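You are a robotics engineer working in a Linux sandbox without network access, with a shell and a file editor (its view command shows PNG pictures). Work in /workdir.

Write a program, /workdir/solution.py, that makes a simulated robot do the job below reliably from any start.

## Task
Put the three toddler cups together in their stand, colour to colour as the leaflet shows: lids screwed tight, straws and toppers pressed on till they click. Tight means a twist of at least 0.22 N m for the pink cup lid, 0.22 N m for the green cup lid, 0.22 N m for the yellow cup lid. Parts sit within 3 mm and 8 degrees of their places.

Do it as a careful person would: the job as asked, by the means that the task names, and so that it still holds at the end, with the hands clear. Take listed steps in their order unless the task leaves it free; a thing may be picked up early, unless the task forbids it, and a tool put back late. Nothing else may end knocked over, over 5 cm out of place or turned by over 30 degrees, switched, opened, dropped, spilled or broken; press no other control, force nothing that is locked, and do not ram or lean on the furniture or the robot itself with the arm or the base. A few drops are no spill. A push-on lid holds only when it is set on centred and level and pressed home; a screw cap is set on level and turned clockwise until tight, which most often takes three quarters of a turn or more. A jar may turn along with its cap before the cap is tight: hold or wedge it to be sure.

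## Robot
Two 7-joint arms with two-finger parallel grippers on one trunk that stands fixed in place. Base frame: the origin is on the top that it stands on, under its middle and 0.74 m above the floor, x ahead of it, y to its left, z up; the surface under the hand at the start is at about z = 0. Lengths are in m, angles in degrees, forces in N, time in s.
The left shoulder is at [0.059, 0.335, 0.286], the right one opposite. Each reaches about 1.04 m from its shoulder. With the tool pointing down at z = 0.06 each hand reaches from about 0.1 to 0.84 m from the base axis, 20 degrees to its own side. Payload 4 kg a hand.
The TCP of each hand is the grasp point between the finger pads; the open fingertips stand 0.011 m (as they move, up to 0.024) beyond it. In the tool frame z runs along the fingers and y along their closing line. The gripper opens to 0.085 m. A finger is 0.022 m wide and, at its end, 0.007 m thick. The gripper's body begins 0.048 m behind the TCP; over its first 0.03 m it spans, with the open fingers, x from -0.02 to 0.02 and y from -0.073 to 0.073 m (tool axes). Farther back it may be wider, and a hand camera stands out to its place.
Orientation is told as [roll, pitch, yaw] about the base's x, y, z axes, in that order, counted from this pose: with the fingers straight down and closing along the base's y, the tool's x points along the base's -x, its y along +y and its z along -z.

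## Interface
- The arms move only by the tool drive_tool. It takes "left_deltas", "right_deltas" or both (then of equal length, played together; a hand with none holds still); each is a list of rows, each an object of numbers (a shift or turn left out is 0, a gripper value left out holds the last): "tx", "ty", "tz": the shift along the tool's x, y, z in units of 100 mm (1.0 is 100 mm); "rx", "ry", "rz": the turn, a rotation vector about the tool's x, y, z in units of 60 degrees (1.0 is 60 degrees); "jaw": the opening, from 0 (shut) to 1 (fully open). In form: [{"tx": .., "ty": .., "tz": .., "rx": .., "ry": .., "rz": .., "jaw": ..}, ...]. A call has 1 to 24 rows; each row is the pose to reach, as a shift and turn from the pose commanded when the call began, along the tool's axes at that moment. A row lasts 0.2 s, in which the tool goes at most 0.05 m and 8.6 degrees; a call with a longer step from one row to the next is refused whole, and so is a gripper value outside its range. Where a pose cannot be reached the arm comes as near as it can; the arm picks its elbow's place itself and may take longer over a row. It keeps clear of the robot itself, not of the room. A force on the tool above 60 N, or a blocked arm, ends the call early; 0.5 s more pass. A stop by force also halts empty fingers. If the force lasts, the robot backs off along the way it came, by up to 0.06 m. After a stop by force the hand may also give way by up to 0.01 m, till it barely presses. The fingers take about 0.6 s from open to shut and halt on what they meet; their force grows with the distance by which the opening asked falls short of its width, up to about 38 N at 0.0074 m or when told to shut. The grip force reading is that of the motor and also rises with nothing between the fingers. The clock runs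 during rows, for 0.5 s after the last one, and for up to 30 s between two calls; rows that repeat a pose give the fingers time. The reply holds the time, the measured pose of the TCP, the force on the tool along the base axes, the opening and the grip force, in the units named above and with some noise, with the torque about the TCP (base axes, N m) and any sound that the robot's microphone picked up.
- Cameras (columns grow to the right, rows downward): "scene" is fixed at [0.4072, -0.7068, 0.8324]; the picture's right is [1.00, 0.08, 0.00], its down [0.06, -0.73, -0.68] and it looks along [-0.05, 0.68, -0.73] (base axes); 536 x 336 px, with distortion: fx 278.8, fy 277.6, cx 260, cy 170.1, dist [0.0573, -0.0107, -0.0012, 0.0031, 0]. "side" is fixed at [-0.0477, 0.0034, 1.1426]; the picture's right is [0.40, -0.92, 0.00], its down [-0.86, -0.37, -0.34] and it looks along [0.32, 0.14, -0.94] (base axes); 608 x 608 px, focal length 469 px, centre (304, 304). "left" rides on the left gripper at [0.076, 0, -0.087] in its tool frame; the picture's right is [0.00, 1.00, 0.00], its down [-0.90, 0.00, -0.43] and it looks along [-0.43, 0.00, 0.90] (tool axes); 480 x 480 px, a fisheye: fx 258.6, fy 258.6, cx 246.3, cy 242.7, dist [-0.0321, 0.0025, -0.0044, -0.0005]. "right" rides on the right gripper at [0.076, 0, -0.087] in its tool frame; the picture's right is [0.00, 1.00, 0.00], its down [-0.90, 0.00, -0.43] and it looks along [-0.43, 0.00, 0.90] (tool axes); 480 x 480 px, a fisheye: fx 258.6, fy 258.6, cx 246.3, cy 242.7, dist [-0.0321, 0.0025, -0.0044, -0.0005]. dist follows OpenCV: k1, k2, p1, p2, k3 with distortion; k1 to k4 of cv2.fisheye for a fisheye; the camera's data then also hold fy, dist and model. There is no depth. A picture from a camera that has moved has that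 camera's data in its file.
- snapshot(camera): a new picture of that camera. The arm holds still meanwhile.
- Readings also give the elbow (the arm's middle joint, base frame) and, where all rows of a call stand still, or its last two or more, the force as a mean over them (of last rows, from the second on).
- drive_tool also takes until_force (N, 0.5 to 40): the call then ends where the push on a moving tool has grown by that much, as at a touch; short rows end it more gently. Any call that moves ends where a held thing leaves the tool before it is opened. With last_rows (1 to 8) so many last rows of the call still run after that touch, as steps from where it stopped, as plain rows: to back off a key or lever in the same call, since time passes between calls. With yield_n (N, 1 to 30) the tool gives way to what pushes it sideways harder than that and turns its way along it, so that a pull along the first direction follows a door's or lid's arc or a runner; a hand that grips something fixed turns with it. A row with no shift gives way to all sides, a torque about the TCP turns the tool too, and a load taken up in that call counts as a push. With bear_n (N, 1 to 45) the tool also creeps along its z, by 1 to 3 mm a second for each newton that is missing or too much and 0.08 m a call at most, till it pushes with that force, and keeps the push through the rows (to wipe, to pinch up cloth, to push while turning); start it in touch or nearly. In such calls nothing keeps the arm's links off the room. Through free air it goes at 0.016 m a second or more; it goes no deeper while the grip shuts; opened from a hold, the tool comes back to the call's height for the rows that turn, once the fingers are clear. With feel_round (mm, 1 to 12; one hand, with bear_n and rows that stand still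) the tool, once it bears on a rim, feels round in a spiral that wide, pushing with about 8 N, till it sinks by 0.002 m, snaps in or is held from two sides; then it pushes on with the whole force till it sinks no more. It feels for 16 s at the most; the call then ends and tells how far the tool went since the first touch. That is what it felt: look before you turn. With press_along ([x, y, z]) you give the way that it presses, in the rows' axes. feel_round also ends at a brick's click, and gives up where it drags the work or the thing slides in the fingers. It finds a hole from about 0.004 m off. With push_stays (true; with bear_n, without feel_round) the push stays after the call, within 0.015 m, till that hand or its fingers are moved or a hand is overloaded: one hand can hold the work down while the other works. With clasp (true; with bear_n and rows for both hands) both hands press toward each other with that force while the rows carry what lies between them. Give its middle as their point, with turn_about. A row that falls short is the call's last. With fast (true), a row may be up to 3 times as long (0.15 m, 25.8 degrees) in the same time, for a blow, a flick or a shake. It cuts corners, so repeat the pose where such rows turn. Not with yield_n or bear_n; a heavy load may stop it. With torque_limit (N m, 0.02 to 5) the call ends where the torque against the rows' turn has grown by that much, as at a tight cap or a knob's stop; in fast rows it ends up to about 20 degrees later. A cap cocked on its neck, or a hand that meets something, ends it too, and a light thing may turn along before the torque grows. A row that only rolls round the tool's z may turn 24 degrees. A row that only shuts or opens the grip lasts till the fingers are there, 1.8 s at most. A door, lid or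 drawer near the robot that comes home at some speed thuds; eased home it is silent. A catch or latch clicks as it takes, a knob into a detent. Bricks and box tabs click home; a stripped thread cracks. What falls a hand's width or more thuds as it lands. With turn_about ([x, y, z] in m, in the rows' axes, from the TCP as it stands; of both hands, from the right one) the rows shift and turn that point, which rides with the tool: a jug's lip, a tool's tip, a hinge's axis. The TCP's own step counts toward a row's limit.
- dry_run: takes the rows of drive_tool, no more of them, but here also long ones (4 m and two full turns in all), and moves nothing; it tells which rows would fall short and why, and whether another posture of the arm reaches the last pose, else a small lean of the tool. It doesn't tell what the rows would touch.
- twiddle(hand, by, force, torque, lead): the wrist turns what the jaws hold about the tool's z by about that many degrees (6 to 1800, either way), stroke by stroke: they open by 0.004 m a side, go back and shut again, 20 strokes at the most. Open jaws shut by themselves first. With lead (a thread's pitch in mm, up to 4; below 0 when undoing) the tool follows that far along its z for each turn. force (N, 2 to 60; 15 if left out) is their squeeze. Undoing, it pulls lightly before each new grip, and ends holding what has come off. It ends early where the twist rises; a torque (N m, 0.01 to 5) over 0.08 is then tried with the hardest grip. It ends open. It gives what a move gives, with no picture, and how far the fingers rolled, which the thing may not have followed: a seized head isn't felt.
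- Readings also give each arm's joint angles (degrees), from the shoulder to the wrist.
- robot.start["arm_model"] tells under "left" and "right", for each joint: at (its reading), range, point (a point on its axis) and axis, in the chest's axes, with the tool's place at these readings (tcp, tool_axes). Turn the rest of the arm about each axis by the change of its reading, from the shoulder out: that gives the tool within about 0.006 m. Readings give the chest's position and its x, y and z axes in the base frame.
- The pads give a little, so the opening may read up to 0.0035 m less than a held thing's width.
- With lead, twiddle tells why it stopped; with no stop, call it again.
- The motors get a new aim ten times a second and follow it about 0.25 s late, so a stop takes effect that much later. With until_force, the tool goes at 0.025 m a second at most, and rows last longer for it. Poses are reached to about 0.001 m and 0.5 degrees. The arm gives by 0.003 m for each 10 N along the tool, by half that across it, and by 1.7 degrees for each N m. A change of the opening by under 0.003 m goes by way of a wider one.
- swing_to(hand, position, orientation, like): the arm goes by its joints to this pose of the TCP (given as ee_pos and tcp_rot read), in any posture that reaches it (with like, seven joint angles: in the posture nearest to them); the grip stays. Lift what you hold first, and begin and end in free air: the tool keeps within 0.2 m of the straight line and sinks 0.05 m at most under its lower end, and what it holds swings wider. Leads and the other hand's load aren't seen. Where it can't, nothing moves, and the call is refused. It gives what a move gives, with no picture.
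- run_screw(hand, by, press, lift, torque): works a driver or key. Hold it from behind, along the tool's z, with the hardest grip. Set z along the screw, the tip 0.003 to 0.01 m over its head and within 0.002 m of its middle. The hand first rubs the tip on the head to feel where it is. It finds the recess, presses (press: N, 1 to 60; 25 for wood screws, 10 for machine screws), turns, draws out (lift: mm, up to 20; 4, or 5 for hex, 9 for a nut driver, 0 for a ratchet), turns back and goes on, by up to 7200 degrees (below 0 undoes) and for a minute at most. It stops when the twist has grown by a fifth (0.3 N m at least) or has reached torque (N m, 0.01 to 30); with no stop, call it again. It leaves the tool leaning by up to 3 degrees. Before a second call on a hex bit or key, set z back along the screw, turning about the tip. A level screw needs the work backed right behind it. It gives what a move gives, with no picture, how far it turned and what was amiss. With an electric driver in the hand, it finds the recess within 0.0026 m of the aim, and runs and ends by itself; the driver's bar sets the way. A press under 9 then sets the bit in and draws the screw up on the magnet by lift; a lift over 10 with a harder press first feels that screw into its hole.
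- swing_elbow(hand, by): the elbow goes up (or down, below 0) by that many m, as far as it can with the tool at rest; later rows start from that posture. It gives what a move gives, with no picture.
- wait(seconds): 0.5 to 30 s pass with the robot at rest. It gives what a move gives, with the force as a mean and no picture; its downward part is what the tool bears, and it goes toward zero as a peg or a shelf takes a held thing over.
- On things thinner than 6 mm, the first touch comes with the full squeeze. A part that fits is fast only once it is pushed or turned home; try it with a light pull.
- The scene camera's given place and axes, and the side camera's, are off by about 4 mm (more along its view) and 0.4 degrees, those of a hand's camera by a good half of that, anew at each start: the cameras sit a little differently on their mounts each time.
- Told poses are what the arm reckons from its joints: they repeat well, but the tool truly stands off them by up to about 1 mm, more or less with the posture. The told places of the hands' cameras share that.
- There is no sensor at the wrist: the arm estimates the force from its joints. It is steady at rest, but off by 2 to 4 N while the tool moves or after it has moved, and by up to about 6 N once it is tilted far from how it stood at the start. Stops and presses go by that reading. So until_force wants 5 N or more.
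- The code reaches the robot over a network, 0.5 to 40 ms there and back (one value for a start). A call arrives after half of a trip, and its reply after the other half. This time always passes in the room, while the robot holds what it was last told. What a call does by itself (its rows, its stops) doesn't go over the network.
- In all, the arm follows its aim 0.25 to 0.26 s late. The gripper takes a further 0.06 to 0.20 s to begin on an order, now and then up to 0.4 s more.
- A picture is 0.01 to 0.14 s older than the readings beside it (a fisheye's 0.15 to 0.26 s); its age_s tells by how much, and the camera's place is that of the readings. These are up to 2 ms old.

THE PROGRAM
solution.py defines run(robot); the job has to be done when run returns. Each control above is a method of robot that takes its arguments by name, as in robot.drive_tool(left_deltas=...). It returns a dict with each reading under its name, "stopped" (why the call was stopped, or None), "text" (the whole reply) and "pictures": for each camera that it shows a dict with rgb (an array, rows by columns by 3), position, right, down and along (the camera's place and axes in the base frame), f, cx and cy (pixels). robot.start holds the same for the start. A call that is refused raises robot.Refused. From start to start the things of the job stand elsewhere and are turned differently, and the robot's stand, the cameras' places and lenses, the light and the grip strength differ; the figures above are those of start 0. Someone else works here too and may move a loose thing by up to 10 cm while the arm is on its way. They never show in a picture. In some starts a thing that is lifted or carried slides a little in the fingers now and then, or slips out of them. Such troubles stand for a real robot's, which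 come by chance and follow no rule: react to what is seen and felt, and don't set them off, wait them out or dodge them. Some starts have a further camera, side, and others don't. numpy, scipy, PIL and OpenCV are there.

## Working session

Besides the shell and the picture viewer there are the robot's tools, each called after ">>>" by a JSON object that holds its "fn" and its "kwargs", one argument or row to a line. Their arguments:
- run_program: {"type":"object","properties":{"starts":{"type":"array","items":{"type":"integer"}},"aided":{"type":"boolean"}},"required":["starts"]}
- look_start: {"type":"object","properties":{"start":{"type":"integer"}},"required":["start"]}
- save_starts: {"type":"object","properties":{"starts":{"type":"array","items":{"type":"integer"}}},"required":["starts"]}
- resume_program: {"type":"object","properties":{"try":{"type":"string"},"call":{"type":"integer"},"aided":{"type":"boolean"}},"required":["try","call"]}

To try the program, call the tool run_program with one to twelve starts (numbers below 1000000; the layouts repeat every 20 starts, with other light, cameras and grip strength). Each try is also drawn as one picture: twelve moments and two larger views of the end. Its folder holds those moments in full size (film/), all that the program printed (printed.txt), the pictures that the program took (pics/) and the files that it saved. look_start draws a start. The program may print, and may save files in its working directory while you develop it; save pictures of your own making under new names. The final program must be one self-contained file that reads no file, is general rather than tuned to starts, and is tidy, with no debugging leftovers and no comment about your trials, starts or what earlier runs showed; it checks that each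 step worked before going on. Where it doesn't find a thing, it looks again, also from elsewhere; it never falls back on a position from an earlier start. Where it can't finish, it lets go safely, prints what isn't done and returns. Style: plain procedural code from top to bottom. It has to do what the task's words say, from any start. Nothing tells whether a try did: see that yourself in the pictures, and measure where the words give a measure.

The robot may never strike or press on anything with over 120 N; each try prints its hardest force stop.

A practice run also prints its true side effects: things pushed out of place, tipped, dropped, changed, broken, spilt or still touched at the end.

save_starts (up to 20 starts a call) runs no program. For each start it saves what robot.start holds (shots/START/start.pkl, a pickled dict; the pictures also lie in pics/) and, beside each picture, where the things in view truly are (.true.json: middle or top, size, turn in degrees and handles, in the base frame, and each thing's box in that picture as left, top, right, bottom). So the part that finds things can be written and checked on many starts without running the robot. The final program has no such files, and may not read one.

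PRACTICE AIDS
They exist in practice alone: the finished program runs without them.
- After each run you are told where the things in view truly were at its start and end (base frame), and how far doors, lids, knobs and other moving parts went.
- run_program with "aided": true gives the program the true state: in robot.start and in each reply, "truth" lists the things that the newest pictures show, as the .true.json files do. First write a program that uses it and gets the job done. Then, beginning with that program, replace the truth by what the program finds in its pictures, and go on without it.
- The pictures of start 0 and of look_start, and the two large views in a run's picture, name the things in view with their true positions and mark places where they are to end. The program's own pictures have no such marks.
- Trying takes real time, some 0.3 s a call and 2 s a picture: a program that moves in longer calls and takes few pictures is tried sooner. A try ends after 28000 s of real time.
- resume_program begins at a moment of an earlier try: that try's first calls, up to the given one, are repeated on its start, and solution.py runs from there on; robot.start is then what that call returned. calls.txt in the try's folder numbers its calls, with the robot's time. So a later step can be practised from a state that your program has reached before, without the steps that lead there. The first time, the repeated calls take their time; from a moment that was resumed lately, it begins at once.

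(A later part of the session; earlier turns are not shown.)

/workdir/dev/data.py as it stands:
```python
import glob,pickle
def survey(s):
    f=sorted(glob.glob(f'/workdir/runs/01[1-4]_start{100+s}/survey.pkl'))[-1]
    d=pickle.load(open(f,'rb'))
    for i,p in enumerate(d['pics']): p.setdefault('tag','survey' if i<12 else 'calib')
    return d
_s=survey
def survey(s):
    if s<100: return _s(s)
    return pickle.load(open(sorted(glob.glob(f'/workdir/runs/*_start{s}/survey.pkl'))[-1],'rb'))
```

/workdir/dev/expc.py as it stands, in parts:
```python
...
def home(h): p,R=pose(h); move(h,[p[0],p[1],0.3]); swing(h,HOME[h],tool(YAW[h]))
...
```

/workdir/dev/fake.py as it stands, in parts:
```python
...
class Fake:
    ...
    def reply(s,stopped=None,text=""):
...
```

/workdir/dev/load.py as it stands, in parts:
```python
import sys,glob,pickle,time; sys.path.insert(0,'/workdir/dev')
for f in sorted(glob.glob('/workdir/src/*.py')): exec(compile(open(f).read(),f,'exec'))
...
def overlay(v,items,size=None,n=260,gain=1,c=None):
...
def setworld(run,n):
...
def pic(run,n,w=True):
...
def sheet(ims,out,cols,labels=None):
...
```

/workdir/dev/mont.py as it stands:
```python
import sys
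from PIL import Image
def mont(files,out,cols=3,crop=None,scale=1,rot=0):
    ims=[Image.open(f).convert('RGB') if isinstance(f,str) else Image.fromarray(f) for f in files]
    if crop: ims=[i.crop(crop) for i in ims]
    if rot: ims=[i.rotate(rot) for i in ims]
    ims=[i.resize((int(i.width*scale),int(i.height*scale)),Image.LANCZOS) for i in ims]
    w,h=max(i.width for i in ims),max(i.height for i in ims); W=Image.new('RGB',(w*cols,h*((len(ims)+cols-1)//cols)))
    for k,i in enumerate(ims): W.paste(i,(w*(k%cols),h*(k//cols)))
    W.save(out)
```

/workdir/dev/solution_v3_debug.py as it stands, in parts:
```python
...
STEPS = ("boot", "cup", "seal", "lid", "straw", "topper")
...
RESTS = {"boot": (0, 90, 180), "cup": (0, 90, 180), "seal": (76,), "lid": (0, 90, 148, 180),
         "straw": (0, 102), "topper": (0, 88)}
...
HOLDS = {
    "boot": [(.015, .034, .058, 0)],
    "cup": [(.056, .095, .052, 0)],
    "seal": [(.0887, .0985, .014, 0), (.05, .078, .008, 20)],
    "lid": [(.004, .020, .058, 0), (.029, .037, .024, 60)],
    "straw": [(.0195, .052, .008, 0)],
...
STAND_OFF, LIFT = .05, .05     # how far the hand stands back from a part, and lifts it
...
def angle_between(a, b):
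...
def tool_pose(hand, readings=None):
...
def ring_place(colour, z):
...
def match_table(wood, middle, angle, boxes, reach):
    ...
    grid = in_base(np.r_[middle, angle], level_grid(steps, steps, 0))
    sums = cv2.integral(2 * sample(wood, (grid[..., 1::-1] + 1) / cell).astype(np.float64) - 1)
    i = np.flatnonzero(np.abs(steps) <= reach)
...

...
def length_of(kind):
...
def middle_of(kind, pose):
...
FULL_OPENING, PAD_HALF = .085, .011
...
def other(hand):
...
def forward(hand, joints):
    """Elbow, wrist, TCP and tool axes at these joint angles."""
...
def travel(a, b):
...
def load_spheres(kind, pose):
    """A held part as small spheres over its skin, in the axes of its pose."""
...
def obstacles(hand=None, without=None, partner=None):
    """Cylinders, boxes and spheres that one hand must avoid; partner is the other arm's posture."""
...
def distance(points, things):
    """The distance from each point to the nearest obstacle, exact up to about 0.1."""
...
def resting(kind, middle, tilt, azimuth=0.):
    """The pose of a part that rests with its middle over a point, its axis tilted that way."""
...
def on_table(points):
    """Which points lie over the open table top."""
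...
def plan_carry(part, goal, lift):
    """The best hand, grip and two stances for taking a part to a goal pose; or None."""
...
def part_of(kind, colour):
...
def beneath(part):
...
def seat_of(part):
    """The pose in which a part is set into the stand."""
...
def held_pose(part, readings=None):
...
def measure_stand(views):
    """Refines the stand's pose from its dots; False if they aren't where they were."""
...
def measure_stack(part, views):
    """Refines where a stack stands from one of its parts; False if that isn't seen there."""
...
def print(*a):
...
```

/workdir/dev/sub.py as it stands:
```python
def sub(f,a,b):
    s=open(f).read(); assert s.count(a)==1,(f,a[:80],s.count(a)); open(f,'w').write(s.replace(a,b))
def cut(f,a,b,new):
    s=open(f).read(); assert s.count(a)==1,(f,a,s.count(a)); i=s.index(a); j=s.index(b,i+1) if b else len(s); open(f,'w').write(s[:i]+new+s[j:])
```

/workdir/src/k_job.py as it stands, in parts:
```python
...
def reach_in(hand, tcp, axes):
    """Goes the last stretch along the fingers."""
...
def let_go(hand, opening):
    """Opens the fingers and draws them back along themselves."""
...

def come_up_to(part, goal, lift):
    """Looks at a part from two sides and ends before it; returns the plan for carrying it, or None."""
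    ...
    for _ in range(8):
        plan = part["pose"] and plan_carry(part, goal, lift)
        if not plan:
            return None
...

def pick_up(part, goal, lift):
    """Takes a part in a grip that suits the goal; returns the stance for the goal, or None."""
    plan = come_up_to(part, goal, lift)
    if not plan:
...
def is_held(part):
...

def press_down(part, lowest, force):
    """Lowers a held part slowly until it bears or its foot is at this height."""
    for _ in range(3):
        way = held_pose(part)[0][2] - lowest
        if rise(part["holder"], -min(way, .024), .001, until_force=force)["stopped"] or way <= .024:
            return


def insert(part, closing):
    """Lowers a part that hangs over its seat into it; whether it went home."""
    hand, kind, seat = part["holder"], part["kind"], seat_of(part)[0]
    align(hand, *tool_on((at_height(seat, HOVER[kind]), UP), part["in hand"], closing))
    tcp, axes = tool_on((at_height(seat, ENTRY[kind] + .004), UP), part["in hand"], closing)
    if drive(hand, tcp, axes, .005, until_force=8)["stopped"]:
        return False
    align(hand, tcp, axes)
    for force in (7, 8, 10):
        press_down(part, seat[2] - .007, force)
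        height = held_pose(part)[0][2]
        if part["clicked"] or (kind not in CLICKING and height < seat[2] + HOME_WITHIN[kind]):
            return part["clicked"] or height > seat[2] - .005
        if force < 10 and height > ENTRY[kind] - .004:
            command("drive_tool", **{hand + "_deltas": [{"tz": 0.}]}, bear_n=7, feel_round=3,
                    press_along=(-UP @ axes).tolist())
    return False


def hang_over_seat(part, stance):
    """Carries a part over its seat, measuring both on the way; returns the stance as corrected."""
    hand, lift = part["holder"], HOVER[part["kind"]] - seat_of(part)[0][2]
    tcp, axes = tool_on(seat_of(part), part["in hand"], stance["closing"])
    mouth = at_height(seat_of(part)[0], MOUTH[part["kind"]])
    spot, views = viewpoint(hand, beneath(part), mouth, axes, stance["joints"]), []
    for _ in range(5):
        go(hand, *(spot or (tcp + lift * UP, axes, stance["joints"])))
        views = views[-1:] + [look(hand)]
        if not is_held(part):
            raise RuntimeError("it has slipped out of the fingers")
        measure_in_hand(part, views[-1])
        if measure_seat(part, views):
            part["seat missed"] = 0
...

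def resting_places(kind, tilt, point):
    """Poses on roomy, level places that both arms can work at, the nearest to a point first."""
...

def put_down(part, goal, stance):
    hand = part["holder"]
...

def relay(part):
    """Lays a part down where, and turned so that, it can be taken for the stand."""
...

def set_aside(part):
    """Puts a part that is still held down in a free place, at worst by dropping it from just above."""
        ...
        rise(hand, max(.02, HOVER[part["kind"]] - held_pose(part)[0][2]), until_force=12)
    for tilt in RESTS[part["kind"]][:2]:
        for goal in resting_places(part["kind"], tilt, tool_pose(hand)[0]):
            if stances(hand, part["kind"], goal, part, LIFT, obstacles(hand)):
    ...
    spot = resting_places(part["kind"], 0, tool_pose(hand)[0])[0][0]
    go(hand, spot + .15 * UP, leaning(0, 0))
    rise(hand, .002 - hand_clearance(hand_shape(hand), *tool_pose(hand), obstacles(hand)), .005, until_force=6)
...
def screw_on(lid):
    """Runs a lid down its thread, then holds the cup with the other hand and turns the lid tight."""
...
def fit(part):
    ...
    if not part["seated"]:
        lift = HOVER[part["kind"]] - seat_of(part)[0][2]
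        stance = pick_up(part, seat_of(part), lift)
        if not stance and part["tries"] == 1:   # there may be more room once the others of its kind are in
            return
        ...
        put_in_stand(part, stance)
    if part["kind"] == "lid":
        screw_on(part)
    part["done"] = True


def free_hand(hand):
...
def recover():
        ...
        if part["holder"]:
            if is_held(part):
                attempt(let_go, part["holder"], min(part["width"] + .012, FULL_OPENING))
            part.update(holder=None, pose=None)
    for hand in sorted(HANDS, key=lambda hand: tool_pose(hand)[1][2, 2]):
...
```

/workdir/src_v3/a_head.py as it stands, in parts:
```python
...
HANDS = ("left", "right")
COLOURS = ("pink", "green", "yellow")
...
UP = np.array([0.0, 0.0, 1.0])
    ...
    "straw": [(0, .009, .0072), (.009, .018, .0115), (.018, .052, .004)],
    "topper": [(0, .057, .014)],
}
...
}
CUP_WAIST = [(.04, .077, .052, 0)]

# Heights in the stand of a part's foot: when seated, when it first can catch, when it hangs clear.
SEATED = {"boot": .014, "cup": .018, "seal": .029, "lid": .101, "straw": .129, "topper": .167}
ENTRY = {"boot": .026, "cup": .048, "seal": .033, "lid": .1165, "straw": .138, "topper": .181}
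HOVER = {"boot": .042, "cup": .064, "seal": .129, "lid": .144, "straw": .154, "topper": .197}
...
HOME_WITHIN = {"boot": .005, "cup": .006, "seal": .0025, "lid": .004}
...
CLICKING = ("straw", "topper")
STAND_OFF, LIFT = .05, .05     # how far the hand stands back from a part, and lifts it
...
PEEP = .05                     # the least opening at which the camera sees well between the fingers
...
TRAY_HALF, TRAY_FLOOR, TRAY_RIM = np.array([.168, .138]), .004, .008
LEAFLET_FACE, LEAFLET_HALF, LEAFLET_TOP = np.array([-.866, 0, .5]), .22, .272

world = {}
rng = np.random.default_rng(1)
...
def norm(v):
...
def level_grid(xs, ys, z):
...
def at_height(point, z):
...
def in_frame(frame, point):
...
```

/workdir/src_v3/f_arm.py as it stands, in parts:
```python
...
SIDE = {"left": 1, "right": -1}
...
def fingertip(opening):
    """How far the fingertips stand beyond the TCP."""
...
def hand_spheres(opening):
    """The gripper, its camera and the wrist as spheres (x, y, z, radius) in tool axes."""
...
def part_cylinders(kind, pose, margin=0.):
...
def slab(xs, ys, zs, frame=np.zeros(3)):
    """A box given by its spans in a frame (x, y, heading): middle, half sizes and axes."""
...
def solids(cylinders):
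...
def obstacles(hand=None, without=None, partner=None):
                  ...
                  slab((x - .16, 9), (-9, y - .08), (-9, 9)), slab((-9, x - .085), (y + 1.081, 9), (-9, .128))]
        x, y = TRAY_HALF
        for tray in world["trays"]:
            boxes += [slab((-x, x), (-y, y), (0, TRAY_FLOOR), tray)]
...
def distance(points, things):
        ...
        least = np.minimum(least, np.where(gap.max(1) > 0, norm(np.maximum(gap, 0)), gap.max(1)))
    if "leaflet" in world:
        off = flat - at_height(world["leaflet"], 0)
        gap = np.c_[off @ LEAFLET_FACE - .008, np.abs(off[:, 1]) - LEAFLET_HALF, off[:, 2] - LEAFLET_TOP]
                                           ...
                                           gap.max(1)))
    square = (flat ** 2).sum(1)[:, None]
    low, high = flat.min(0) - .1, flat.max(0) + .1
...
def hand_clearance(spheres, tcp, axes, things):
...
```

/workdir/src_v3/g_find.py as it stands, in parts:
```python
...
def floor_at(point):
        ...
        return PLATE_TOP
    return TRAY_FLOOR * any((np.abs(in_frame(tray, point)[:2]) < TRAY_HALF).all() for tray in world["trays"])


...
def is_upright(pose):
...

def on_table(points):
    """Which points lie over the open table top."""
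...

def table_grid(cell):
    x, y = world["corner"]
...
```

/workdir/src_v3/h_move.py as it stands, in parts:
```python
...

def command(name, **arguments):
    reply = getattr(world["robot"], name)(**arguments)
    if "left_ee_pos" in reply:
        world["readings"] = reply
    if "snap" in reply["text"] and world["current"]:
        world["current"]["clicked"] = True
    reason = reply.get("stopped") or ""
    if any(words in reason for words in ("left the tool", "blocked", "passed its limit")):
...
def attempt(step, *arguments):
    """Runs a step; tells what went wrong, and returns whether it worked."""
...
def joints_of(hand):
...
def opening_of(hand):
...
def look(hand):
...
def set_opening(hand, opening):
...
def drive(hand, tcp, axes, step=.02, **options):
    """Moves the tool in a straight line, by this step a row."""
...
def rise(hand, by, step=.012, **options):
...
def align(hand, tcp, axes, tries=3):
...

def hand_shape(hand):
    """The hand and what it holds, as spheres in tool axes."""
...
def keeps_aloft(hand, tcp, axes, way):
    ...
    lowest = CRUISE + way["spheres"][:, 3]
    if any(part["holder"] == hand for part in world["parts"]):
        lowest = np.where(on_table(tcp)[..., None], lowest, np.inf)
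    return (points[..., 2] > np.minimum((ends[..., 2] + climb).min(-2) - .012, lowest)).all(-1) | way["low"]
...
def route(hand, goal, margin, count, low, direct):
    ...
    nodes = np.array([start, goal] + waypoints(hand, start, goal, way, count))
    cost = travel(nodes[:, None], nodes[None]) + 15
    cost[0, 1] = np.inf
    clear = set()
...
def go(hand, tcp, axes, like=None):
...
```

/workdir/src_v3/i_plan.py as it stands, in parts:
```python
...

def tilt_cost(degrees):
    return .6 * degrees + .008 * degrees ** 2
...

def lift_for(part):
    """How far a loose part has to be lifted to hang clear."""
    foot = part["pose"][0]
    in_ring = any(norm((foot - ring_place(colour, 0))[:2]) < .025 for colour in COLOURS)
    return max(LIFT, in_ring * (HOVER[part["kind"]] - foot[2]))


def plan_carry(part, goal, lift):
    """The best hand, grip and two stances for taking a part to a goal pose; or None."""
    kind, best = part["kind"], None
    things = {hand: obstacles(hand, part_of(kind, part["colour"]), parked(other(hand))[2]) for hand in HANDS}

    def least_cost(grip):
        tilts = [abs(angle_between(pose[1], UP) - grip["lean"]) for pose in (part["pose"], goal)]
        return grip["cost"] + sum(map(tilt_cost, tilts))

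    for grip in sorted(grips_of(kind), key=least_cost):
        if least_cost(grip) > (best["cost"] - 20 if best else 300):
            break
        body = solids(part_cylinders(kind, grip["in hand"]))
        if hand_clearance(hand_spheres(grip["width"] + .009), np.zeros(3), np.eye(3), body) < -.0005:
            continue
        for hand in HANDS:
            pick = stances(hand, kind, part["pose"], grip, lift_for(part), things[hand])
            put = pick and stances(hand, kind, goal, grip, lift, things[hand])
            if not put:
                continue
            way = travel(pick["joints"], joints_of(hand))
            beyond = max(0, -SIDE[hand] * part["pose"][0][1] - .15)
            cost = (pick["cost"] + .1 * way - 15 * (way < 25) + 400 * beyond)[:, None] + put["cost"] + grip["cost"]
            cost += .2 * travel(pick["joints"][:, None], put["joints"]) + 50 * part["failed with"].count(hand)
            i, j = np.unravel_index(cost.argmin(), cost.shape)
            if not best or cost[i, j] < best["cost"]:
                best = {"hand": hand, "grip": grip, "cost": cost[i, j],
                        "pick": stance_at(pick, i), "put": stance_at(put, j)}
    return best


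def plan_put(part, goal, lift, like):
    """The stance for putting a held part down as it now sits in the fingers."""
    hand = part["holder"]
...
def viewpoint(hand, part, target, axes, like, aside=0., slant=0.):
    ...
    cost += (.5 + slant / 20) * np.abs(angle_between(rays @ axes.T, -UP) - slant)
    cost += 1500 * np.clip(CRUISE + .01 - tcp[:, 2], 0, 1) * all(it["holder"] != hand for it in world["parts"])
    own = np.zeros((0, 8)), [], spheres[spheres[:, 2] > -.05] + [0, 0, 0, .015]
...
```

```bash
cd /workdir && python3 - <<'E'
import pickle
C=pickle.load(open('/workdir/runs/019_start208/calls.pkl','rb'))
print([(n,r['heard']) for n,name,a,r in C if 'heard' in r])
E
cat > /tmp/ed1.py <<'E'
import sys; sys.path.insert(0,'/workdir/dev')
from sub import *
H='/workdir/src/h_move.py'; K='/workdir/src/k_job.py'; A='/workdir/src/a_head.py'; I='/workdir/src/i_plan.py'
sub(H,'''def command(name, **arguments):
''','''def take_note(sound):
    """A snap is the part in hand clicking home; a pop is the nearest straw springing out of its lid."""
    if sound == "snap" and world["current"]:
        world["current"]["clicked"] = True
    straws = [part for part in world["parts"] if part["kind"] == "straw" and part["clicked"]]
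    if sound == "pop" and straws:
        straw = min(straws, key=lambda it: min(norm(tool_pose(hand)[0] - ring_place(it["colour"], SEATED["topper"]))
                                               for hand in HANDS))
        straw.update(clicked=False, done=False)


def command(name, **arguments):
''')
sub(H,'''    if "snap" in reply["text"] and world["current"]:
        world["current"]["clicked"] = True
''','''    for sound in reply.get("heard", "").split(", "):
        take_note(sound)
''')
sub(A,'''    "topper": [(0, .057, .014)],''','''    "topper": [(0, .016, .0115), (.016, .057, .014)],''')
sub(A,'''CUP_WAIST = [(.04, .077, .052, 0)]
''','''CUP_WAIST = [(.04, .077, .052, 0)]
STRAW_COLLAR = [(.011, .052, .025, 0)]
''')
cut(K,'def press_down(part, lowest, force):','def hang_over_seat','''def press_down(part, lowest, force):
    """Lowers a held part slowly till its foot is at this height; returns whether it bore on something first."""
    for _ in range(3):
        way = held_pose(part)[0][2] - lowest
        if way > .0005 and rise(part["holder"], -min(way, .024), .001, until_force=force)["stopped"]:
            return True
        if way <= .024:
            break
    return False


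def click_home(part, hand, force):
    """Presses a millimetre at a time and stops at the click, since any more may lever the straw out."""
    unloaded = world["readings"][hand + "_ft_force"][2]
    for _ in range(12):
        if not part["clicked"] and world["readings"][hand + "_ft_force"][2] < unloaded + force:
            rise(hand, -.001)


def insert(part, closing):
    """Lowers a part that hangs over its seat into it; whether it went home."""
    hand, kind, seat = part["holder"], part["kind"], seat_of(part)[0]
    align(hand, *tool_on((at_height(seat, HOVER[kind]), UP), part["in hand"], closing))
    tcp, axes = tool_on((at_height(seat, ENTRY[kind] + .004), UP), part["in hand"], closing)
    if drive(hand, tcp, axes, .005, until_force=8)["stopped"]:
        return False
    align(hand, tcp, axes)
    for force in (7, 8, 10):
        if kind not in CLICKING:
            press_down(part, seat[2] - .007, force)
        elif not part["clicked"] and not press_down(part, seat[2] + .003, force):
            click_home(part, hand, force)
        height = held_pose(part)[0][2]
        if part["clicked"] or (kind not in CLICKING and height < seat[2] + HOME_WITHIN[kind]):
            return part["clicked"] or height > seat[2] - .005
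        if force < 10 and height > ENTRY[kind] - .004:
            command("drive_tool", **{hand + "_deltas": [{"tz": 0.}]}, bear_n=7, feel_round=3,
                    press_along=(-UP @ axes).tolist())
    return False


''')
sub(K,'''def resting_places(kind, tilt, point):''','''def press_straw_in(straw):
    """Takes a straw that has sprung out of its lid by its collar, below any topper, and clicks it in again."""
    options = []
    for hand in HANDS:
        things = obstacles(hand, straw, parked(other(hand))[2])
        for grip in grips_of("straw", STRAW_COLLAR):
            ways = 45 <= grip["lean"] <= 75 and grip["cost"] < 2 and stances(hand, "straw", seat_of(straw), grip, 0, things)
            if ways:
                cost = ways["cost"] + .2 * travel(ways["joints"], joints_of(hand)) + 50 * straw["failed with"].count(hand)
                options.append((cost.min(), hand, grip, stance_at(ways, cost.argmin())))
    if not options:
        raise RuntimeError("there is no way to take hold of it")
    _, hand, grip, stance = min(options, key=lambda option: option[0])
    straw["hand"] = hand
    ready(hand, PEEP)
    tcp, axes = tool_on(seat_of(straw), grip["in hand"], stance["closing"])
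    go(hand, tcp - STAND_OFF * axes[:, 2], axes, stance["joints"])
    views = [look(hand)]
    measure_stand(views)
    if not measure_stack(beneath(straw), views):
        raise RuntimeError("its lid isn't where it was")
    set_opening(hand, stance["opening"])
    reach_in(hand, *tool_on(seat_of(straw), grip["in hand"], stance["closing"]))
    set_opening(hand, 0)
    if abs(opening_of(hand) - grip["width"]) < .005:
        click_home(straw, hand, 10)
    let_go(hand, stance["opening"])
    if not straw["clicked"]:
        raise RuntimeError("it won't click in")


def resting_places(kind, tilt, point):''')
sub(K,'''    if part["kind"] == "lid":
        screw_on(part)
''','''    if part["kind"] == "lid":
        screw_on(part)
    if part["kind"] == "straw" and not part["clicked"]:
        press_straw_in(part)
''')
sub(K,'''            if is_held(part):
                attempt(let_go, part["holder"], min(part["width"] + .012, FULL_OPENING))
''','''            attempt(let_go if is_held(part) else set_opening, part["holder"], min(part["width"] + .012, FULL_OPENING))
''')
E
python3 /tmp/ed1.py && cat > dev/z8.py <<'E'
exec(open('/workdir/dev/load.py').read())
for run in sorted(glob.glob('runs/019_*')):
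    setworld(run,9999)
    for c in COLOURS:
        straw=part_of('straw',c)
        if not straw['seated']: continue
        out=[]
        for hand in HANDS:
            things=obstacles(hand,straw,parked(other(hand))[2])
            for grip in grips_of("straw",STRAW_COLLAR):
                w=45<=grip["lean"]<=75 and grip["cost"]<2 and stances(hand,"straw",seat_of(straw),grip,0,things)
                if w: out.append((round(w['cost'].min()),hand[0],round(np.degrees(np.arctan2(grip['in hand'][1][0],-grip['in hand'][1][2]))),w['opening'][w['cost'].argmin()].round(3)))
        print(run[-3:],c,sorted(out)[:5])
for g in grips_of("straw",STRAW_COLLAR):
    if 45<=g['lean']<=75 and g['cost']<2: print(g)
E
export OMP_NUM_THREADS=1 OPENBLAS_NUM_THREADS=1; python3 dev/z8.py | sed 's/np.float64//g' | cut -c1-200
```

```text
[(768, 'snap'), (807, 'snap'), (844, 'snap'), (881, 'snap, pop'), (919, 'snap, pop'), (958, 'snap, pop')]
201 pink [(45, 'l', -45, (0.043)), (48, 'r', -45, (0.043)), (51, 'r', 45, (0.043)), (60, 'l', 45, (0.043)), (70, 'r', -60, (0.043))]
201 green [(45, 'l', -45, (0.043)), (48, 'r', -45, (0.043)), (48, 'r', 45, (0.043)), (65, 'l', 45, (0.043)), (70, 'r', -60, (0.043))]
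201 yellow [(45, 'l', -45, (0.043)), (48, 'r', -45, (0.043)), (48, 'r', 45, (0.043)), (54, 'l', 45, (0.043)), (69, 'l', -60, (0.043))]
203 pink [(47, 'l', -45, (0.043)), (47, 'r', -45, (0.043)), (53, 'l', 45, (0.043)), (53, 'r', 45, (0.043)), (71, 'l', -60, (0.043))]
203 green [(45, 'r', -45, (0.043)), (51, 'l', -45, (0.043)), (52, 'l', 45, (0.043)), (55, 'r', 45, (0.043)), (69, 'r', -60, (0.043))]
203 yellow [(45, 'r', -45, (0.043)), (53, 'l', -45, (0.043)), (53, 'l', 45, (0.043)), (58, 'r', 45, (0.043)), (68, 'r', -60, (0.043))]
206 pink [(45, 'l', -45, (0.043)), (51, 'r', -45, (0.043)), (51, 'r', 45, (0.043)), (55, 'l', 45, (0.043)), (69, 'l', -60, (0.043))]
206 green [(48, 'l', -45, (0.043)), (49, 'r', -45, (0.043)), (49, 'r', 45, (0.043)), (55, 'l', 45, (0.043)), (73, 'l', -60, (0.043))]
206 yellow [(46, 'l', -45, (0.043)), (47, 'r', -45, (0.043)), (50, 'l', 45, (0.043)), (50, 'r', 45, (0.043)), (70, 'l', -60, (0.043))]
208 pink [(46, 'l', -45, (0.043)), (52, 'r', -45, (0.043)), (52, 'r', 45, (0.043)), (58, 'l', 45, (0.043)), (68, 'l', -60, (0.043))]
208 green [(52, 'r', -45, (0.043)), (52, 'r', 45, (0.043)), (63, 'l', -45, (0.043)), (81, 'r', -60, (0.043)), (83, 'l', 45, (0.043))]
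208 yellow [(46, 'l', -45, (0.043)), (48, 'r', -45, (0.043)), (49, 'r', 45, (0.043)), (53, 'l', 45, (0.043)), (70, 'l', -60, (0.043))]
209 pink [(46, 'l', -45, (0.043)), (53, 'r', -45, (0.043)), (53, 'r', 45, (0.043)), (57, 'l', 45, (0.043)), (68, 'l', -60, (0.043))]
209 green [(53, 'r', -45, (0.043)), (53, 'r', 45, (0.043)), (61, 'l', -45, (0.043)), (79, 'l', 45, (0.043)), (81, 'r', -60, (0.043))]
209 yellow [(46, 'l', -45, (0.043)), (48, 'r', -45, (0.043)), (49, 'r', 45, (0.043)), (54, 'l', 45, (0.043)), (71, 'l', -60, (0.043))]
213 pink [(47, 'r', -45, (0.043)), (48, 'l', -45, (0.043)), (51, 'r', 45, (0.043)), (52, 'l', 45, (0.043)), (71, 'l', -60, (0.043))]
213 green [(51, 'l', -45, (0.043)), (51, 'l', 45, (0.043)), (51, 'r', -45, (0.043)), (61, 'r', 45, (0.043)), (76, 'r', -60, (0.043))]
213 yellow [(46, 'r', -45, (0.043)), (52, 'l', -45, (0.043)), (52, 'l', 45, (0.043)), (55, 'r', 45, (0.043)), (69, 'r', -60, (0.043))]
215 pink [(47, 'l', -45, (0.043)), (50, 'r', -45, (0.043)), (51, 'r', 45, (0.043)), (54, 'l', 45, (0.043)), (70, 'l', -60, (0.043))]
215 green [(48, 'r', -45, (0.043)), (52, 'l', -45, (0.043)), (54, 'l', 45, (0.043)), (54, 'r', 45, (0.043)), (78, 'r', -60, (0.043))]
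215 yellow [(46, 'r', -45, (0.043)), (49, 'l', -45, (0.043)), (49, 'l', 45, (0.043)), (56, 'r', 45, (0.043)), (69, 'r', -60, (0.043))]
216 pink [(45, 'l', -45, (0.043)), (52, 'r', -45, (0.043)), (52, 'r', 45, (0.043)), (56, 'l', 45, (0.043)), (68, 'l', -60, (0.043))]
216 green [(46, 'l', -45, (0.043)), (51, 'r', -45, (0.043)), (51, 'r', 45, (0.043)), (53, 'l', 45, (0.043)), (76, 'l', -60, (0.043))]
216 yellow [(46, 'l', -45, (0.043)), (47, 'r', -45, (0.043)), (51, 'l', 45, (0.043)), (51, 'r', 45, (0.043)), (71, 'r', -60, (0.043))]
218 pink [(45, 'l', -45, (0.043)), (49, 'r', -45, (0.043)), (49, 'r', 45, (0.043)), (55, 'l', 45, (0.043)), (69, 'l', -60, (0.043))]
218 green [(46, 'l', -45, (0.043)), (48, 'r', -45, (0.043)), (48, 'r', 45, (0.043)), (53, 'l', 45, (0.043)), (74, 'l', -60, (0.043))]
218 yellow [(46, 'l', -45, (0.043)), (47, 'r', -45, (0.043)), (51, 'l', 45, (0.043)), (51, 'r', 45, (0.043)), (71, 'r', -60, (0.043))]
219 pink [(46, 'l', -45, (0.043)), (47, 'r', -45, (0.043)), (52, 'r', 45, (0.043)), (53, 'l', 45, (0.043)), (71, 'l', -60, (0.043))]
219 yellow [(45, 'r', -45, (0.043)), (48, 'l', -45, (0.043)), (48, 'l', 45, (0.043)), (57, 'r', 45, (0.043)), (68, 'r', -60, (0.043))]
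{'in hand': (array([0.0226, 0.    , 0.0232]), array([-0.9659,  0.    , -0.2588])), 'width': 0.025, 'lean': np.int64(75), 'cost': 0}
{'in hand': (array([0.0208, 0.    , 0.0291]), array([-0.866,  0.   , -0.5  ])), 'width': 0.025, 'lean': np.int64(60), 'cost': 0}
{'in hand': (array([0.0168, 0.    , 0.0339]), array([-0.7071,  0.    , -0.7071])), 'width': 0.025, 'lean': np.int64(45), 'cost': 0}
{'in hand': (array([-0.0168,  0.    ,  0.0339]), array([ 0.7071,  0.    , -0.7071])), 'width': 0.025, 'lean': np.int64(45), 'cost': 0}
{'in hand': (array([-0.0208,  0.    ,  0.0291]), array([ 0.866,  0.   , -0.5  ])), 'width': 0.025, 'lean': np.int64(60), 'cost': 0}
{'in hand': (array([-0.0226,  0.    ,  0.0232]), array([ 0.9659,  0.    , -0.2588])), 'width': 0.025, 'lean': np.int64(75), 'cost': 0}
```

```bash
cd /workdir && cat > /tmp/ed2.py <<'E'
import sys; sys.path.insert(0,'/workdir/dev')
from sub import *
H='/workdir/src/h_move.py'; K='/workdir/src/k_job.py'
cut(H,'    straws = [part for part in world["parts"] if part["kind"] == "straw" and part["clicked"]]','def command','''    if sound == "pop":
        hands = np.array([tool_pose(hand)[0] for hand in HANDS])
        colour = min(COLOURS, key=lambda colour: norm(hands - ring_place(colour, SEATED["topper"])).min())
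        part_of("straw", colour).update(clicked=False, done=False)


''')
cut(K,'''    options = []
    for hand in HANDS:
        things = obstacles(hand, straw''','''    if not options:''','''    options, grips = [], [grip for grip in grips_of("straw", STRAW_COLLAR) if 45 <= grip["lean"] <= 75]
    for hand in HANDS:
        things = obstacles(hand, straw, parked(other(hand))[2])
        for grip in grips:
            ways = grip["cost"] < 2 and stances(hand, "straw", seat_of(straw), grip, 0, things)
            if ways:
                cost = ways["cost"] + .2 * travel(ways["joints"], joints_of(hand)) + 3 * abs(grip["lean"] - 60)
                cost += 50 * straw["failed with"].count(hand)
                options.append((cost.min(), hand, grip, stance_at(ways, cost.argmin())))
''')
E
python3 /tmp/ed2.py; cat > dev/heights.py <<'E'
"""loaded time and height of TCP per kind"""
exec(open('/workdir/dev/load.py').read())
D={k:[] for k in STEPS}; paths=[]
for run in sys.argv[1:]:
    C=pickle.load(open(run+'/calls.pkl','rb')); L=open(run+'/log.txt').read().splitlines()
    fits=[(int(l[1:].split()[0]),l.split()[5]) for l in L if '=== FIT' in l]; prev=None; setworld(run,0); corner=world['corner']
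    for n,name,a,r in C:
        if 'left_ee_pos' not in r: continue
        if name=='swing_to' and prev:
            h=a['hand']; w=prev[h+'_width']; who=[k for m,k in fits if m<n]
            if who and .004<w and r[h+'_grip_force']>15 or who and 'fake' in run and any(abs(w-x[2])<.0012 for x in HOLDS[who[-1]]):
                q0,q1=np.array(prev[h+'_joint angles']),np.array(r[h+'_joint angles']); m=max(1,int((r['time_s']-prev['time_s'])/.25))
                P=forward(h,q0+np.linspace(0,1,m)[:,None]*(q1-q0))[2]; D[who[-1]]+=list(P[:,2]); paths.append((run,who[-1],P))
        prev=r
for k in STEPS: print(k,f"{len(D[k])*.25/len(sys.argv[1:]):.0f}s/run",np.percentile(D[k],[10,50,75,90,99]).round(3))
pickle.dump(paths,open('/workdir/v/paths.pkl','wb'))
E
export OMP_NUM_THREADS=1 OPENBLAS_NUM_THREADS=1; python3 dev/heights.py runs/019_*; cat dev/fakeall.sh; ls v/fake*/calls.pkl | wc -l
```

```text
boot 25s/run [0.091 0.146 0.182 0.232 0.32 ]
cup 27s/run [0.139 0.189 0.231 0.266 0.347]
seal 29s/run [0.135 0.242 0.265 0.316 0.419]
lid 20s/run [0.121 0.185 0.199 0.219 0.258]
straw 20s/run [0.137 0.207 0.221 0.251 0.344]
topper 23s/run [0.125 0.226 0.25  0.268 0.351]
#!/bin/bash
cd /workdir; export OMP_NUM_THREADS=1 OPENBLAS_NUM_THREADS=1
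echo "$@" | tr ' ' '\n' | xargs -P2 -I{} sh -c 'timeout ${T:-240} python3 dev/fake.py {} > v/fake{}.txt 2>&1'
for s in "$@"; do cat v/fake$s.txt; grep -h "RELAY\|!!!\|route.*None" v/fake$s/log.txt | cut -c1-150 | head -8; done
20
```

```bash
cd /workdir && cat > dev/cover.py <<'E'
"""cover.py SEED N: planner coverage for dropped parts"""
exec(open('/workdir/dev/load.py').read())
g=np.random.default_rng(int(sys.argv[1])); paths=pickle.load(open('/workdir/v/paths.pkl','rb')); out=[]
ONLY=sys.argv[3:] or STEPS
cases=[(k,t) for k in ONLY for t in RESTS[k] if (k,t) not in (('boot',0),('cup',0),('lid',0))]
def fitworld(run,kind):
    L=open(run+'/log.txt').read().splitlines(); F=[(int(l[1:].split()[0]),l.split()[4]) for l in L if '=== FIT' in l and l.split()[5]==kind and 'try 1' in l]
    n,c=F[g.integers(len(F))]; setworld(run,n); return part_of(kind,c),n
for it in range(int(sys.argv[2])):
  for kind,tilt in cases:
    while True:
        run,k,P=paths[g.integers(len(paths))]
        if k!=kind or '219' in run or g.random()>len(P)/25: continue
        part,n=fitworld(run,kind); part['pose']=None
        for h in HANDS: world['readings'][h+'_joint angles']=parked(h)[2]; world['readings'][h+'_width']=.085
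        p=P[g.integers(len(P))]+g.normal(0,.06 if g.random()<.75 else .15,3)
        if not on_table(p): continue
        pose=resting(kind,p,tilt,g.uniform(0,360)); S=load_spheres(kind,pose)
        if (distance(S[:,:3],obstacles())-.004).min()>-.003: break
    part['pose']=pose; seat=seat_of(part); t0=time.time(); lift=HOVER[kind]-seat[0][2]
    plan=plan_carry(part,seat,lift); res='direct'
    if not plan:
        goal=plan_relay(part); res='relay' if goal else 'NONE' if plan_carry(part,pose,LIFT) else 'NOGRIP'
    out.append((kind,tilt,res,run,n,part['colour'],pose,time.time()-t0,plan and plan['cost']))
pickle.dump(out,open(f'/workdir/v/cover{sys.argv[1]}.pkl','wb'))
E
cat > dev/cover_sum.py <<'E'
import pickle,sys,numpy as np,collections
O=[o for s in sys.argv[1:] for o in pickle.load(open(f'/workdir/v/cover{s}.pkl','rb'))]
for key in dict.fromkeys(o[:2] for o in O):
    X=[o for o in O if o[:2]==key]; print(key,dict(collections.Counter(o[2] for o in X)),f"cpu {np.mean([o[7] for o in X]):.1f} max {max(o[7] for o in X):.0f}",[tuple(o[6][0][:2].round(2).tolist()) for o in X if o[2][0]=='N'][:8])
E
cat > /tmp/ed3.py <<'E'
import sys; sys.path.insert(0,'/workdir/dev')
from sub import *
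K='/workdir/src/k_job.py'
cut(K,'def relay(part):','def set_aside','''def plan_relay(part):
    """A resting pose to which a part can be brought, and from which it can be taken for the stand; or None."""
    kind, start, seat = part["kind"], part["pose"], seat_of(part)
    tilt = min(RESTS[kind][:2], key=lambda rest: abs(rest - angle_between(start[1], UP)))
    options = []
    for goal in resting_places(kind, tilt, start[0]) if plan_carry(part, start, LIFT) else ():
        second = plan_carry({**part, "pose": goal}, seat, HOVER[kind] - seat[0][2])
        first = second and plan_carry(part, goal, LIFT)
        if first:
            options.append((first["cost"] + second["cost"], goal))
        if len(options) == 5:
            break
    return min(options, key=lambda option: option[0])[1] if options else None


def relay(part):
    """Lays a part down where, and turned so that, it can be taken for the stand."""
    goal, place = plan_relay(part), middle_of(part["kind"], part["pose"])
    stance = goal and pick_up(part, goal, LIFT)
    if not stance:
        world["doubted"].append(place)
        raise RuntimeError("there is no way to take hold of it")
    put_down(part, goal, stance)


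''')
E
python3 /tmp/ed3.py; export OMP_NUM_THREADS=1 OPENBLAS_NUM_THREADS=1; (timeout 500 python3 dev/cover.py 1 6 & timeout 500 python3 dev/cover.py 2 6; wait); python3 dev/cover_sum.py 1 2
```

```text
Traceback (most recent call last):
  File "/workdir/dev/cover_sum.py", line 2, in <module>
    O=[o for s in sys.argv[1:] for o in pickle.load(open(f'/workdir/v/cover{s}.pkl','rb'))]
                                                    ~~~~^^^^^^^^^^^^^^^^^^^^^^^^^^^^^^^^^
FileNotFoundError: [Errno 2] No such file or directory: '/workdir/v/cover1.pkl'
```

```bash
cd /workdir && python3 - <<'E'
s=open('dev/cover.py').read()
s=s.replace("\npickle.dump(out,","\n    pickle.dump(out,")
open('dev/cover.py','w').write(s)
E
export OMP_NUM_THREADS=1 OPENBLAS_NUM_THREADS=1; (nohup python3 dev/cover.py 1 8 >v/c1.txt 2>&1 &) ; cat > dev/z9.py <<'E'
exec(open('/workdir/dev/load.py').read())
run='runs/019_start219'; V=[pic(run,n) for n in (245,322,331)]
ims=[overlay(v,[('cup',resting('cup',np.array([.526,.131,0]),90,0))][:1],size=.33,n=480,gain=1.5,c=np.array([.5,.15,.05])) for v in V]
for im,v in zip(ims,V): pass
sheet(ims,'v/a.png',3)
print(world['leaflet'],world['corner'])
E
python3 dev/z9.py; sleep 100; python3 dev/cover_sum.py 1; cat v/c1.txt
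```

```text
[ 0.398 -0.049] [ 0.599 -0.609]
('boot', 90) {'direct': 1} cpu 3.9 max 4 []
```

View /workdir/v/a.png

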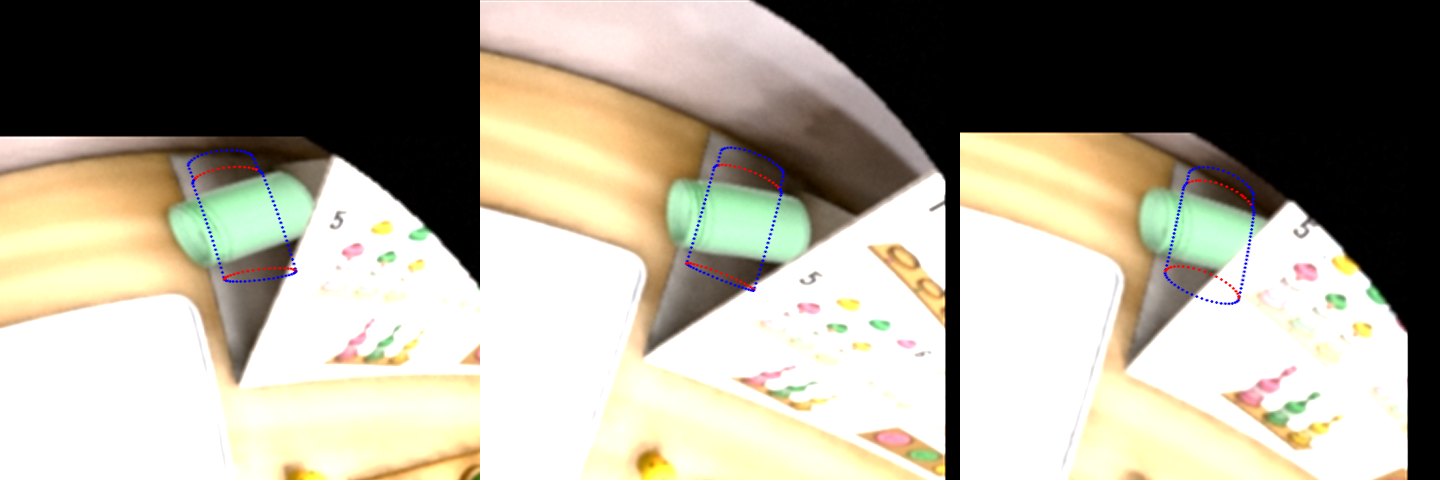

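```bash
cd /workdir && pkill -f dev/cover.py; cat > /tmp/ed4.py <<'E'
import sys; sys.path.insert(0,'/workdir/dev')
from sub import *
S='/workdir/src/'; A,F,G,H,I,K=(S+x for x in('a_head.py','f_arm.py','g_find.py','h_move.py','i_plan.py','k_job.py'))
sub(A,'''STRAW_COLLAR = [(.011, .052, .025, 0)]
''','''STRAW_COLLAR = [(.011, .052, .025, 0)]
# Where else they may hold it, just to lay it down anew: the height of their middle, and the width there.
SPARE_HOLDS = {
    "boot": [(.009, .058), (.017, .058), (.025, .058)],
    "cup": [(.018, .052), (.045, .052), (.068, .052)],
    "seal": [(.03, .008), (.055, .008)],
    "lid": [(.006, .058), (.012, .058)],
    "straw": [(.013, .023), (.032, .008), (.044, .008)],
    "topper": [(.026, .028)],
}
''')
sub(A,'''LEAFLET_FACE, LEAFLET_HALF, LEAFLET_TOP = np.array([-.866, 0, .5]), .22, .272
''','''LEAFLET_FACE, LEAFLET_HALF, LEAFLET_TOP = np.array([-.866, 0, .5]), .22, .272
LEAFLET_CORE = .1   # the hollow behind the leaflet is used only beyond this, toward its sides
''')
cut(F,'''    if "leaflet" in world:
        off = flat''','''    square = (flat''','''    for half, thickness in ((LEAFLET_HALF, .014), (LEAFLET_CORE, 9)) if "leaflet" in world else ():
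        off = flat - at_height(world["leaflet"], 0)
        before = off @ LEAFLET_FACE
        gap = np.c_[np.maximum(before - .008, -before - thickness), np.abs(off[:, 1]) - half, off[:, 2] - LEAFLET_TOP]
        least = np.minimum(least, np.maximum(.8 * norm(np.maximum(gap, 0)) - (gap.max(1) < 0), gap.max(1)))
''')
sub(F,'''        x, y = TRAY_HALF
        for tray''','''        boxes += [slab((0, 9), (-LEAFLET_HALF, LEAFLET_HALF), (0, TRAY_FLOOR), np.r_[world["leaflet"], 0])]
        x, y = TRAY_HALF
        for tray''')
sub(G,'''    return TRAY_FLOOR * any((np.abs(in_frame(tray, point)[:2]) < TRAY_HALF).all() for tray in world["trays"])
''','''    on_tray = any((np.abs(in_frame(tray, point)[:2]) < TRAY_HALF).all() for tray in world["trays"])
    off = point[:2] - world["leaflet"]
    return TRAY_FLOOR * (on_tray or off[0] > 0 and abs(off[1]) < LEAFLET_HALF - .01)
''')
cut(G,'def on_table(points):','def table_grid','''def on_table(points, behind=LEAFLET_CORE):
    """Which points lie over the table top, leaving out a middle strip behind the leaflet."""
    x, y = world["corner"]
    off = points[..., :2] - world["leaflet"]
    free = (off[..., 0] < -.004) | (np.abs(off[..., 1]) > np.where(off[..., 0] > .03, behind, LEAFLET_HALF) + .004)
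    within = (points[..., :2] > [x - .7, y - .005]) & (points[..., :2] < [x - .005, y + 1.085])
    return free & within.all(-1) & (norm(points[..., :2]) > .055)


''')
sub(H,'on_table(tcp)[..., None]','on_table(tcp, LEAFLET_HALF)[..., None]')
sub(H,'''    if any(part["holder"] == hand for part in world["parts"]):
        lowest''','''    if is_loaded(hand):
        lowest''')
sub(H,'''def hand_shape(hand):''','''def is_loaded(hand):
    return any(part["holder"] == hand for part in world["parts"])


def hand_shape(hand):''')
sub(H,'''    cost = travel(nodes[:, None], nodes[None]) + 15
''','''    heights = forward(hand, nodes)[2][:, 2]
    cost = travel(nodes[:, None], nodes[None]) + 15
    cost += 500 * is_loaded(hand) * np.clip(heights - max(heights[1], .18), 0, None)   # a load is carried low
''')
sub(I,'''all(it["holder"] != hand for it in world["parts"])''','''(not is_loaded(hand))''')
sub(I,'''def tilt_cost(degrees):''','''def spare_grips(kind):
    """Further ways to hold a part, from any side, that need not suit the stand."""
    grips = []
    for height, width in SPARE_HOLDS[kind]:
        for lean in np.arange(-180, 180, 15):
            axis = np.array([np.sin(np.radians(lean)), 0, -np.cos(np.radians(lean))])
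            for depth, cost in ((.009, 5), (.004, 15)):
                foot = np.array([0, 0, fingertip(width) - depth]) - height * axis
                grips.append({"in hand": (foot, axis), "width": width, "lean": abs(lean),
                              "cost": cost + 400 * abs(height - length_of(kind) / 2)})
    return grips


def tilt_cost(degrees):''')
cut(I,'def lift_for(part):','def plan_put','''def lift_for(part):
    """How far a loose part is lifted: clear of a ring that it is in, and little where it lies behind the leaflet."""
    middle = middle_of(part["kind"], part["pose"])
    if any(norm((middle - ring_place(colour, 0))[:2]) < .025 for colour in COLOURS):
        return max(LIFT, HOVER[part["kind"]] - part["pose"][0][2])
    return LIFT if on_table(middle, LEAFLET_HALF + .03) else .015


def hover_of(part):
    """How far over its seat a part hangs before it goes in."""
    return HOVER[part["kind"]] - seat_of(part)[0][2]


def plan_carry(part, rest=None, known=None):
    """The best hand, grip and two stances for taking a part to its seat, or to a resting pose; or None."""
    kind, best, known = part["kind"], None, {} if known is None else known
    goal, lift = (rest, LIFT) if rest else (seat_of(part), hover_of(part))
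    things = {hand: obstacles(hand, part_of(kind, part["colour"]), parked(other(hand))[2]) for hand in HANDS}

    def least_cost(grip):
        tilts = [abs(angle_between(pose[1], UP) - grip["lean"]) for pose in (part["pose"], goal)]
        return grip["cost"] + sum(map(tilt_cost, tilts))

    def stances_at(hand, pose, grip, up):
        key = hand, np.r_[np.ravel(pose), np.ravel(grip["in hand"])].tobytes()
        if key not in known:
            known[key] = stances(hand, kind, pose, grip, up, things[hand])
        return known[key]

    for grip in sorted(grips_of(kind) + (spare_grips(kind) if rest else []), key=least_cost):
        if least_cost(grip) > (best["cost"] - 20 if best else 300):
            break
        body = solids(part_cylinders(kind, grip["in hand"]))
        if hand_clearance(hand_spheres(grip["width"] + .009), np.zeros(3), np.eye(3), body) < -.0005:
            continue
        for hand in HANDS:
            pick = stances_at(hand, part["pose"], grip, lift_for(part))
            put = pick and stances_at(hand, goal, grip, lift)
            if not put:
                continue
            way = travel(pick["joints"], joints_of(hand))
            beyond = max(0, -SIDE[hand] * part["pose"][0][1] - .15)
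            cost = (pick["cost"] + .1 * way - 15 * (way < 25) + 400 * beyond)[:, None] + put["cost"] + grip["cost"]
            cost += .2 * travel(pick["joints"][:, None], put["joints"]) + 50 * part["failed with"].count(hand)
            i, j = np.unravel_index(cost.argmin(), cost.shape)
            if not best or cost[i, j] < best["cost"]:
                best = {"hand": hand, "grip": grip, "cost": cost[i, j],
                        "pick": stance_at(pick, i), "put": stance_at(put, j)}
    return best


def resting_places(kind, tilts, point, count):
    """Poses on roomy, level places that both arms can work at, the nearest to a point first."""
    spots = level_grid(np.arange(.2, .47, .02), np.arange(-.4, .45, .02), .006).reshape(-1, 3)
    cylinders, boxes, spheres = obstacles()
    raised = [box for box in boxes if box[0][2] + box[1][2] > TRAY_FLOOR + .001]
    room = distance(spots, (cylinders, raised, spheres)) * (spots[:, 1] > world["corner"][1] + .1)
    cost = .3 * norm(spots - point) + .2 * np.abs(spots[:, 1]) - 3 * np.minimum(room, .09)
    chosen = []
    for k in np.argsort(cost):
        if room[k] > .045 and on_table(spots[k], LEAFLET_HALF) and all(norm(spots[k] - it) > .08 for it in chosen):
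            chosen.append(spots[k])
    return [resting(kind, spot, tilt, azimuth) for spot in chosen[:count] for tilt in tilts
            for azimuth in range(0, 360, 45 if tilt else 360)]


def plan_relay(part):
    """A resting pose to which a part can be brought, and from which it can be taken for its seat; or None."""
    kind, known, options = part["kind"], {}, []
    for rest in resting_places(kind, RESTS[kind][:2], part["pose"][0], 4):
        first = plan_carry(part, rest, known)
        second = first and plan_carry({**part, "pose": rest}, None, known)
        if second:
            options.append((first["cost"] + second["cost"], rest))
        if len(options) == 4 or second and is_upright(rest):
            break
    return min(options, key=lambda option: option[0])[1] if options else None


''')
cut(K,'def resting_places(kind, tilt, point):','def put_down','')
cut(K,'def plan_relay(part):','def relay','')
sub(K,'def come_up_to(part, goal, lift):','def come_up_to(part, rest):')
sub(K,'plan_carry(part, goal, lift)\n        if not plan','plan_carry(part, rest)\n        if not plan')
sub(K,'''def pick_up(part, goal, lift):
    """Takes a part in a grip that suits the goal; returns the stance for the goal, or None."""
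    plan = come_up_to(part, goal, lift)''','''def pick_up(part, rest=None):
    """Takes a part in a grip that suits its seat, or a resting pose; returns the stance for that, or None."""
    plan = come_up_to(part, rest)''')
sub(K,'''    hand, lift = part["holder"], HOVER[part["kind"]] - seat_of(part)[0][2]
''','''    hand, lift = part["holder"], hover_of(part)
''')
sub(K,'''    goal, place = plan_relay(part), middle_of(part["kind"], part["pose"])
    stance = goal and pick_up(part, goal, LIFT)''','''    rest, place = plan_relay(part), middle_of(part["kind"], part["pose"])
    stance = rest and pick_up(part, rest)''')
sub(K,'''    put_down(part, goal, stance)


def set_aside''','''    put_down(part, rest, stance)


def set_aside''')
cut(K,'''    for tilt in RESTS[part["kind"]][:2]:
        for goal in resting_places''','''    go(hand, spot + .15''','''    for rest in resting_places(part["kind"], RESTS[part["kind"]][:2], tool_pose(hand)[0], 4):
        if stances(hand, part["kind"], rest, part, LIFT, obstacles(hand)):
            put_down(part, rest, plan_put(part, rest, LIFT, joints_of(hand)))
            return
    spot = resting_places(part["kind"], [0], tool_pose(hand)[0], 1)[0][0]
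''')
sub(K,'''        lift = HOVER[part["kind"]] - seat_of(part)[0][2]
        stance = pick_up(part, seat_of(part), lift)
''','''        stance = pick_up(part)
''')
sub(K,'''                stance = pick_up(part, seat_of(part), lift)
''','''                stance = pick_up(part)
''')
s=open('/workdir/dev/cover.py').read()
s=s.replace("plan=plan_carry(part,seat,lift)","plan=plan_carry(part)").replace("plan_carry(part,pose,LIFT)","plan_carry(part,pose)")
open('/workdir/dev/cover.py','w').write(s)
E
python3 /tmp/ed4.py; export OMP_NUM_THREADS=1 OPENBLAS_NUM_THREADS=1; for s in 1 2; do (nohup python3 dev/cover.py $s 12 >v/c$s.txt 2>&1 &); done; sleep 150; python3 dev/cover_sum.py 1 2; cat v/c1.txt
```

```text
('boot', 90) {'direct': 2} cpu 4.8 max 5 []
```

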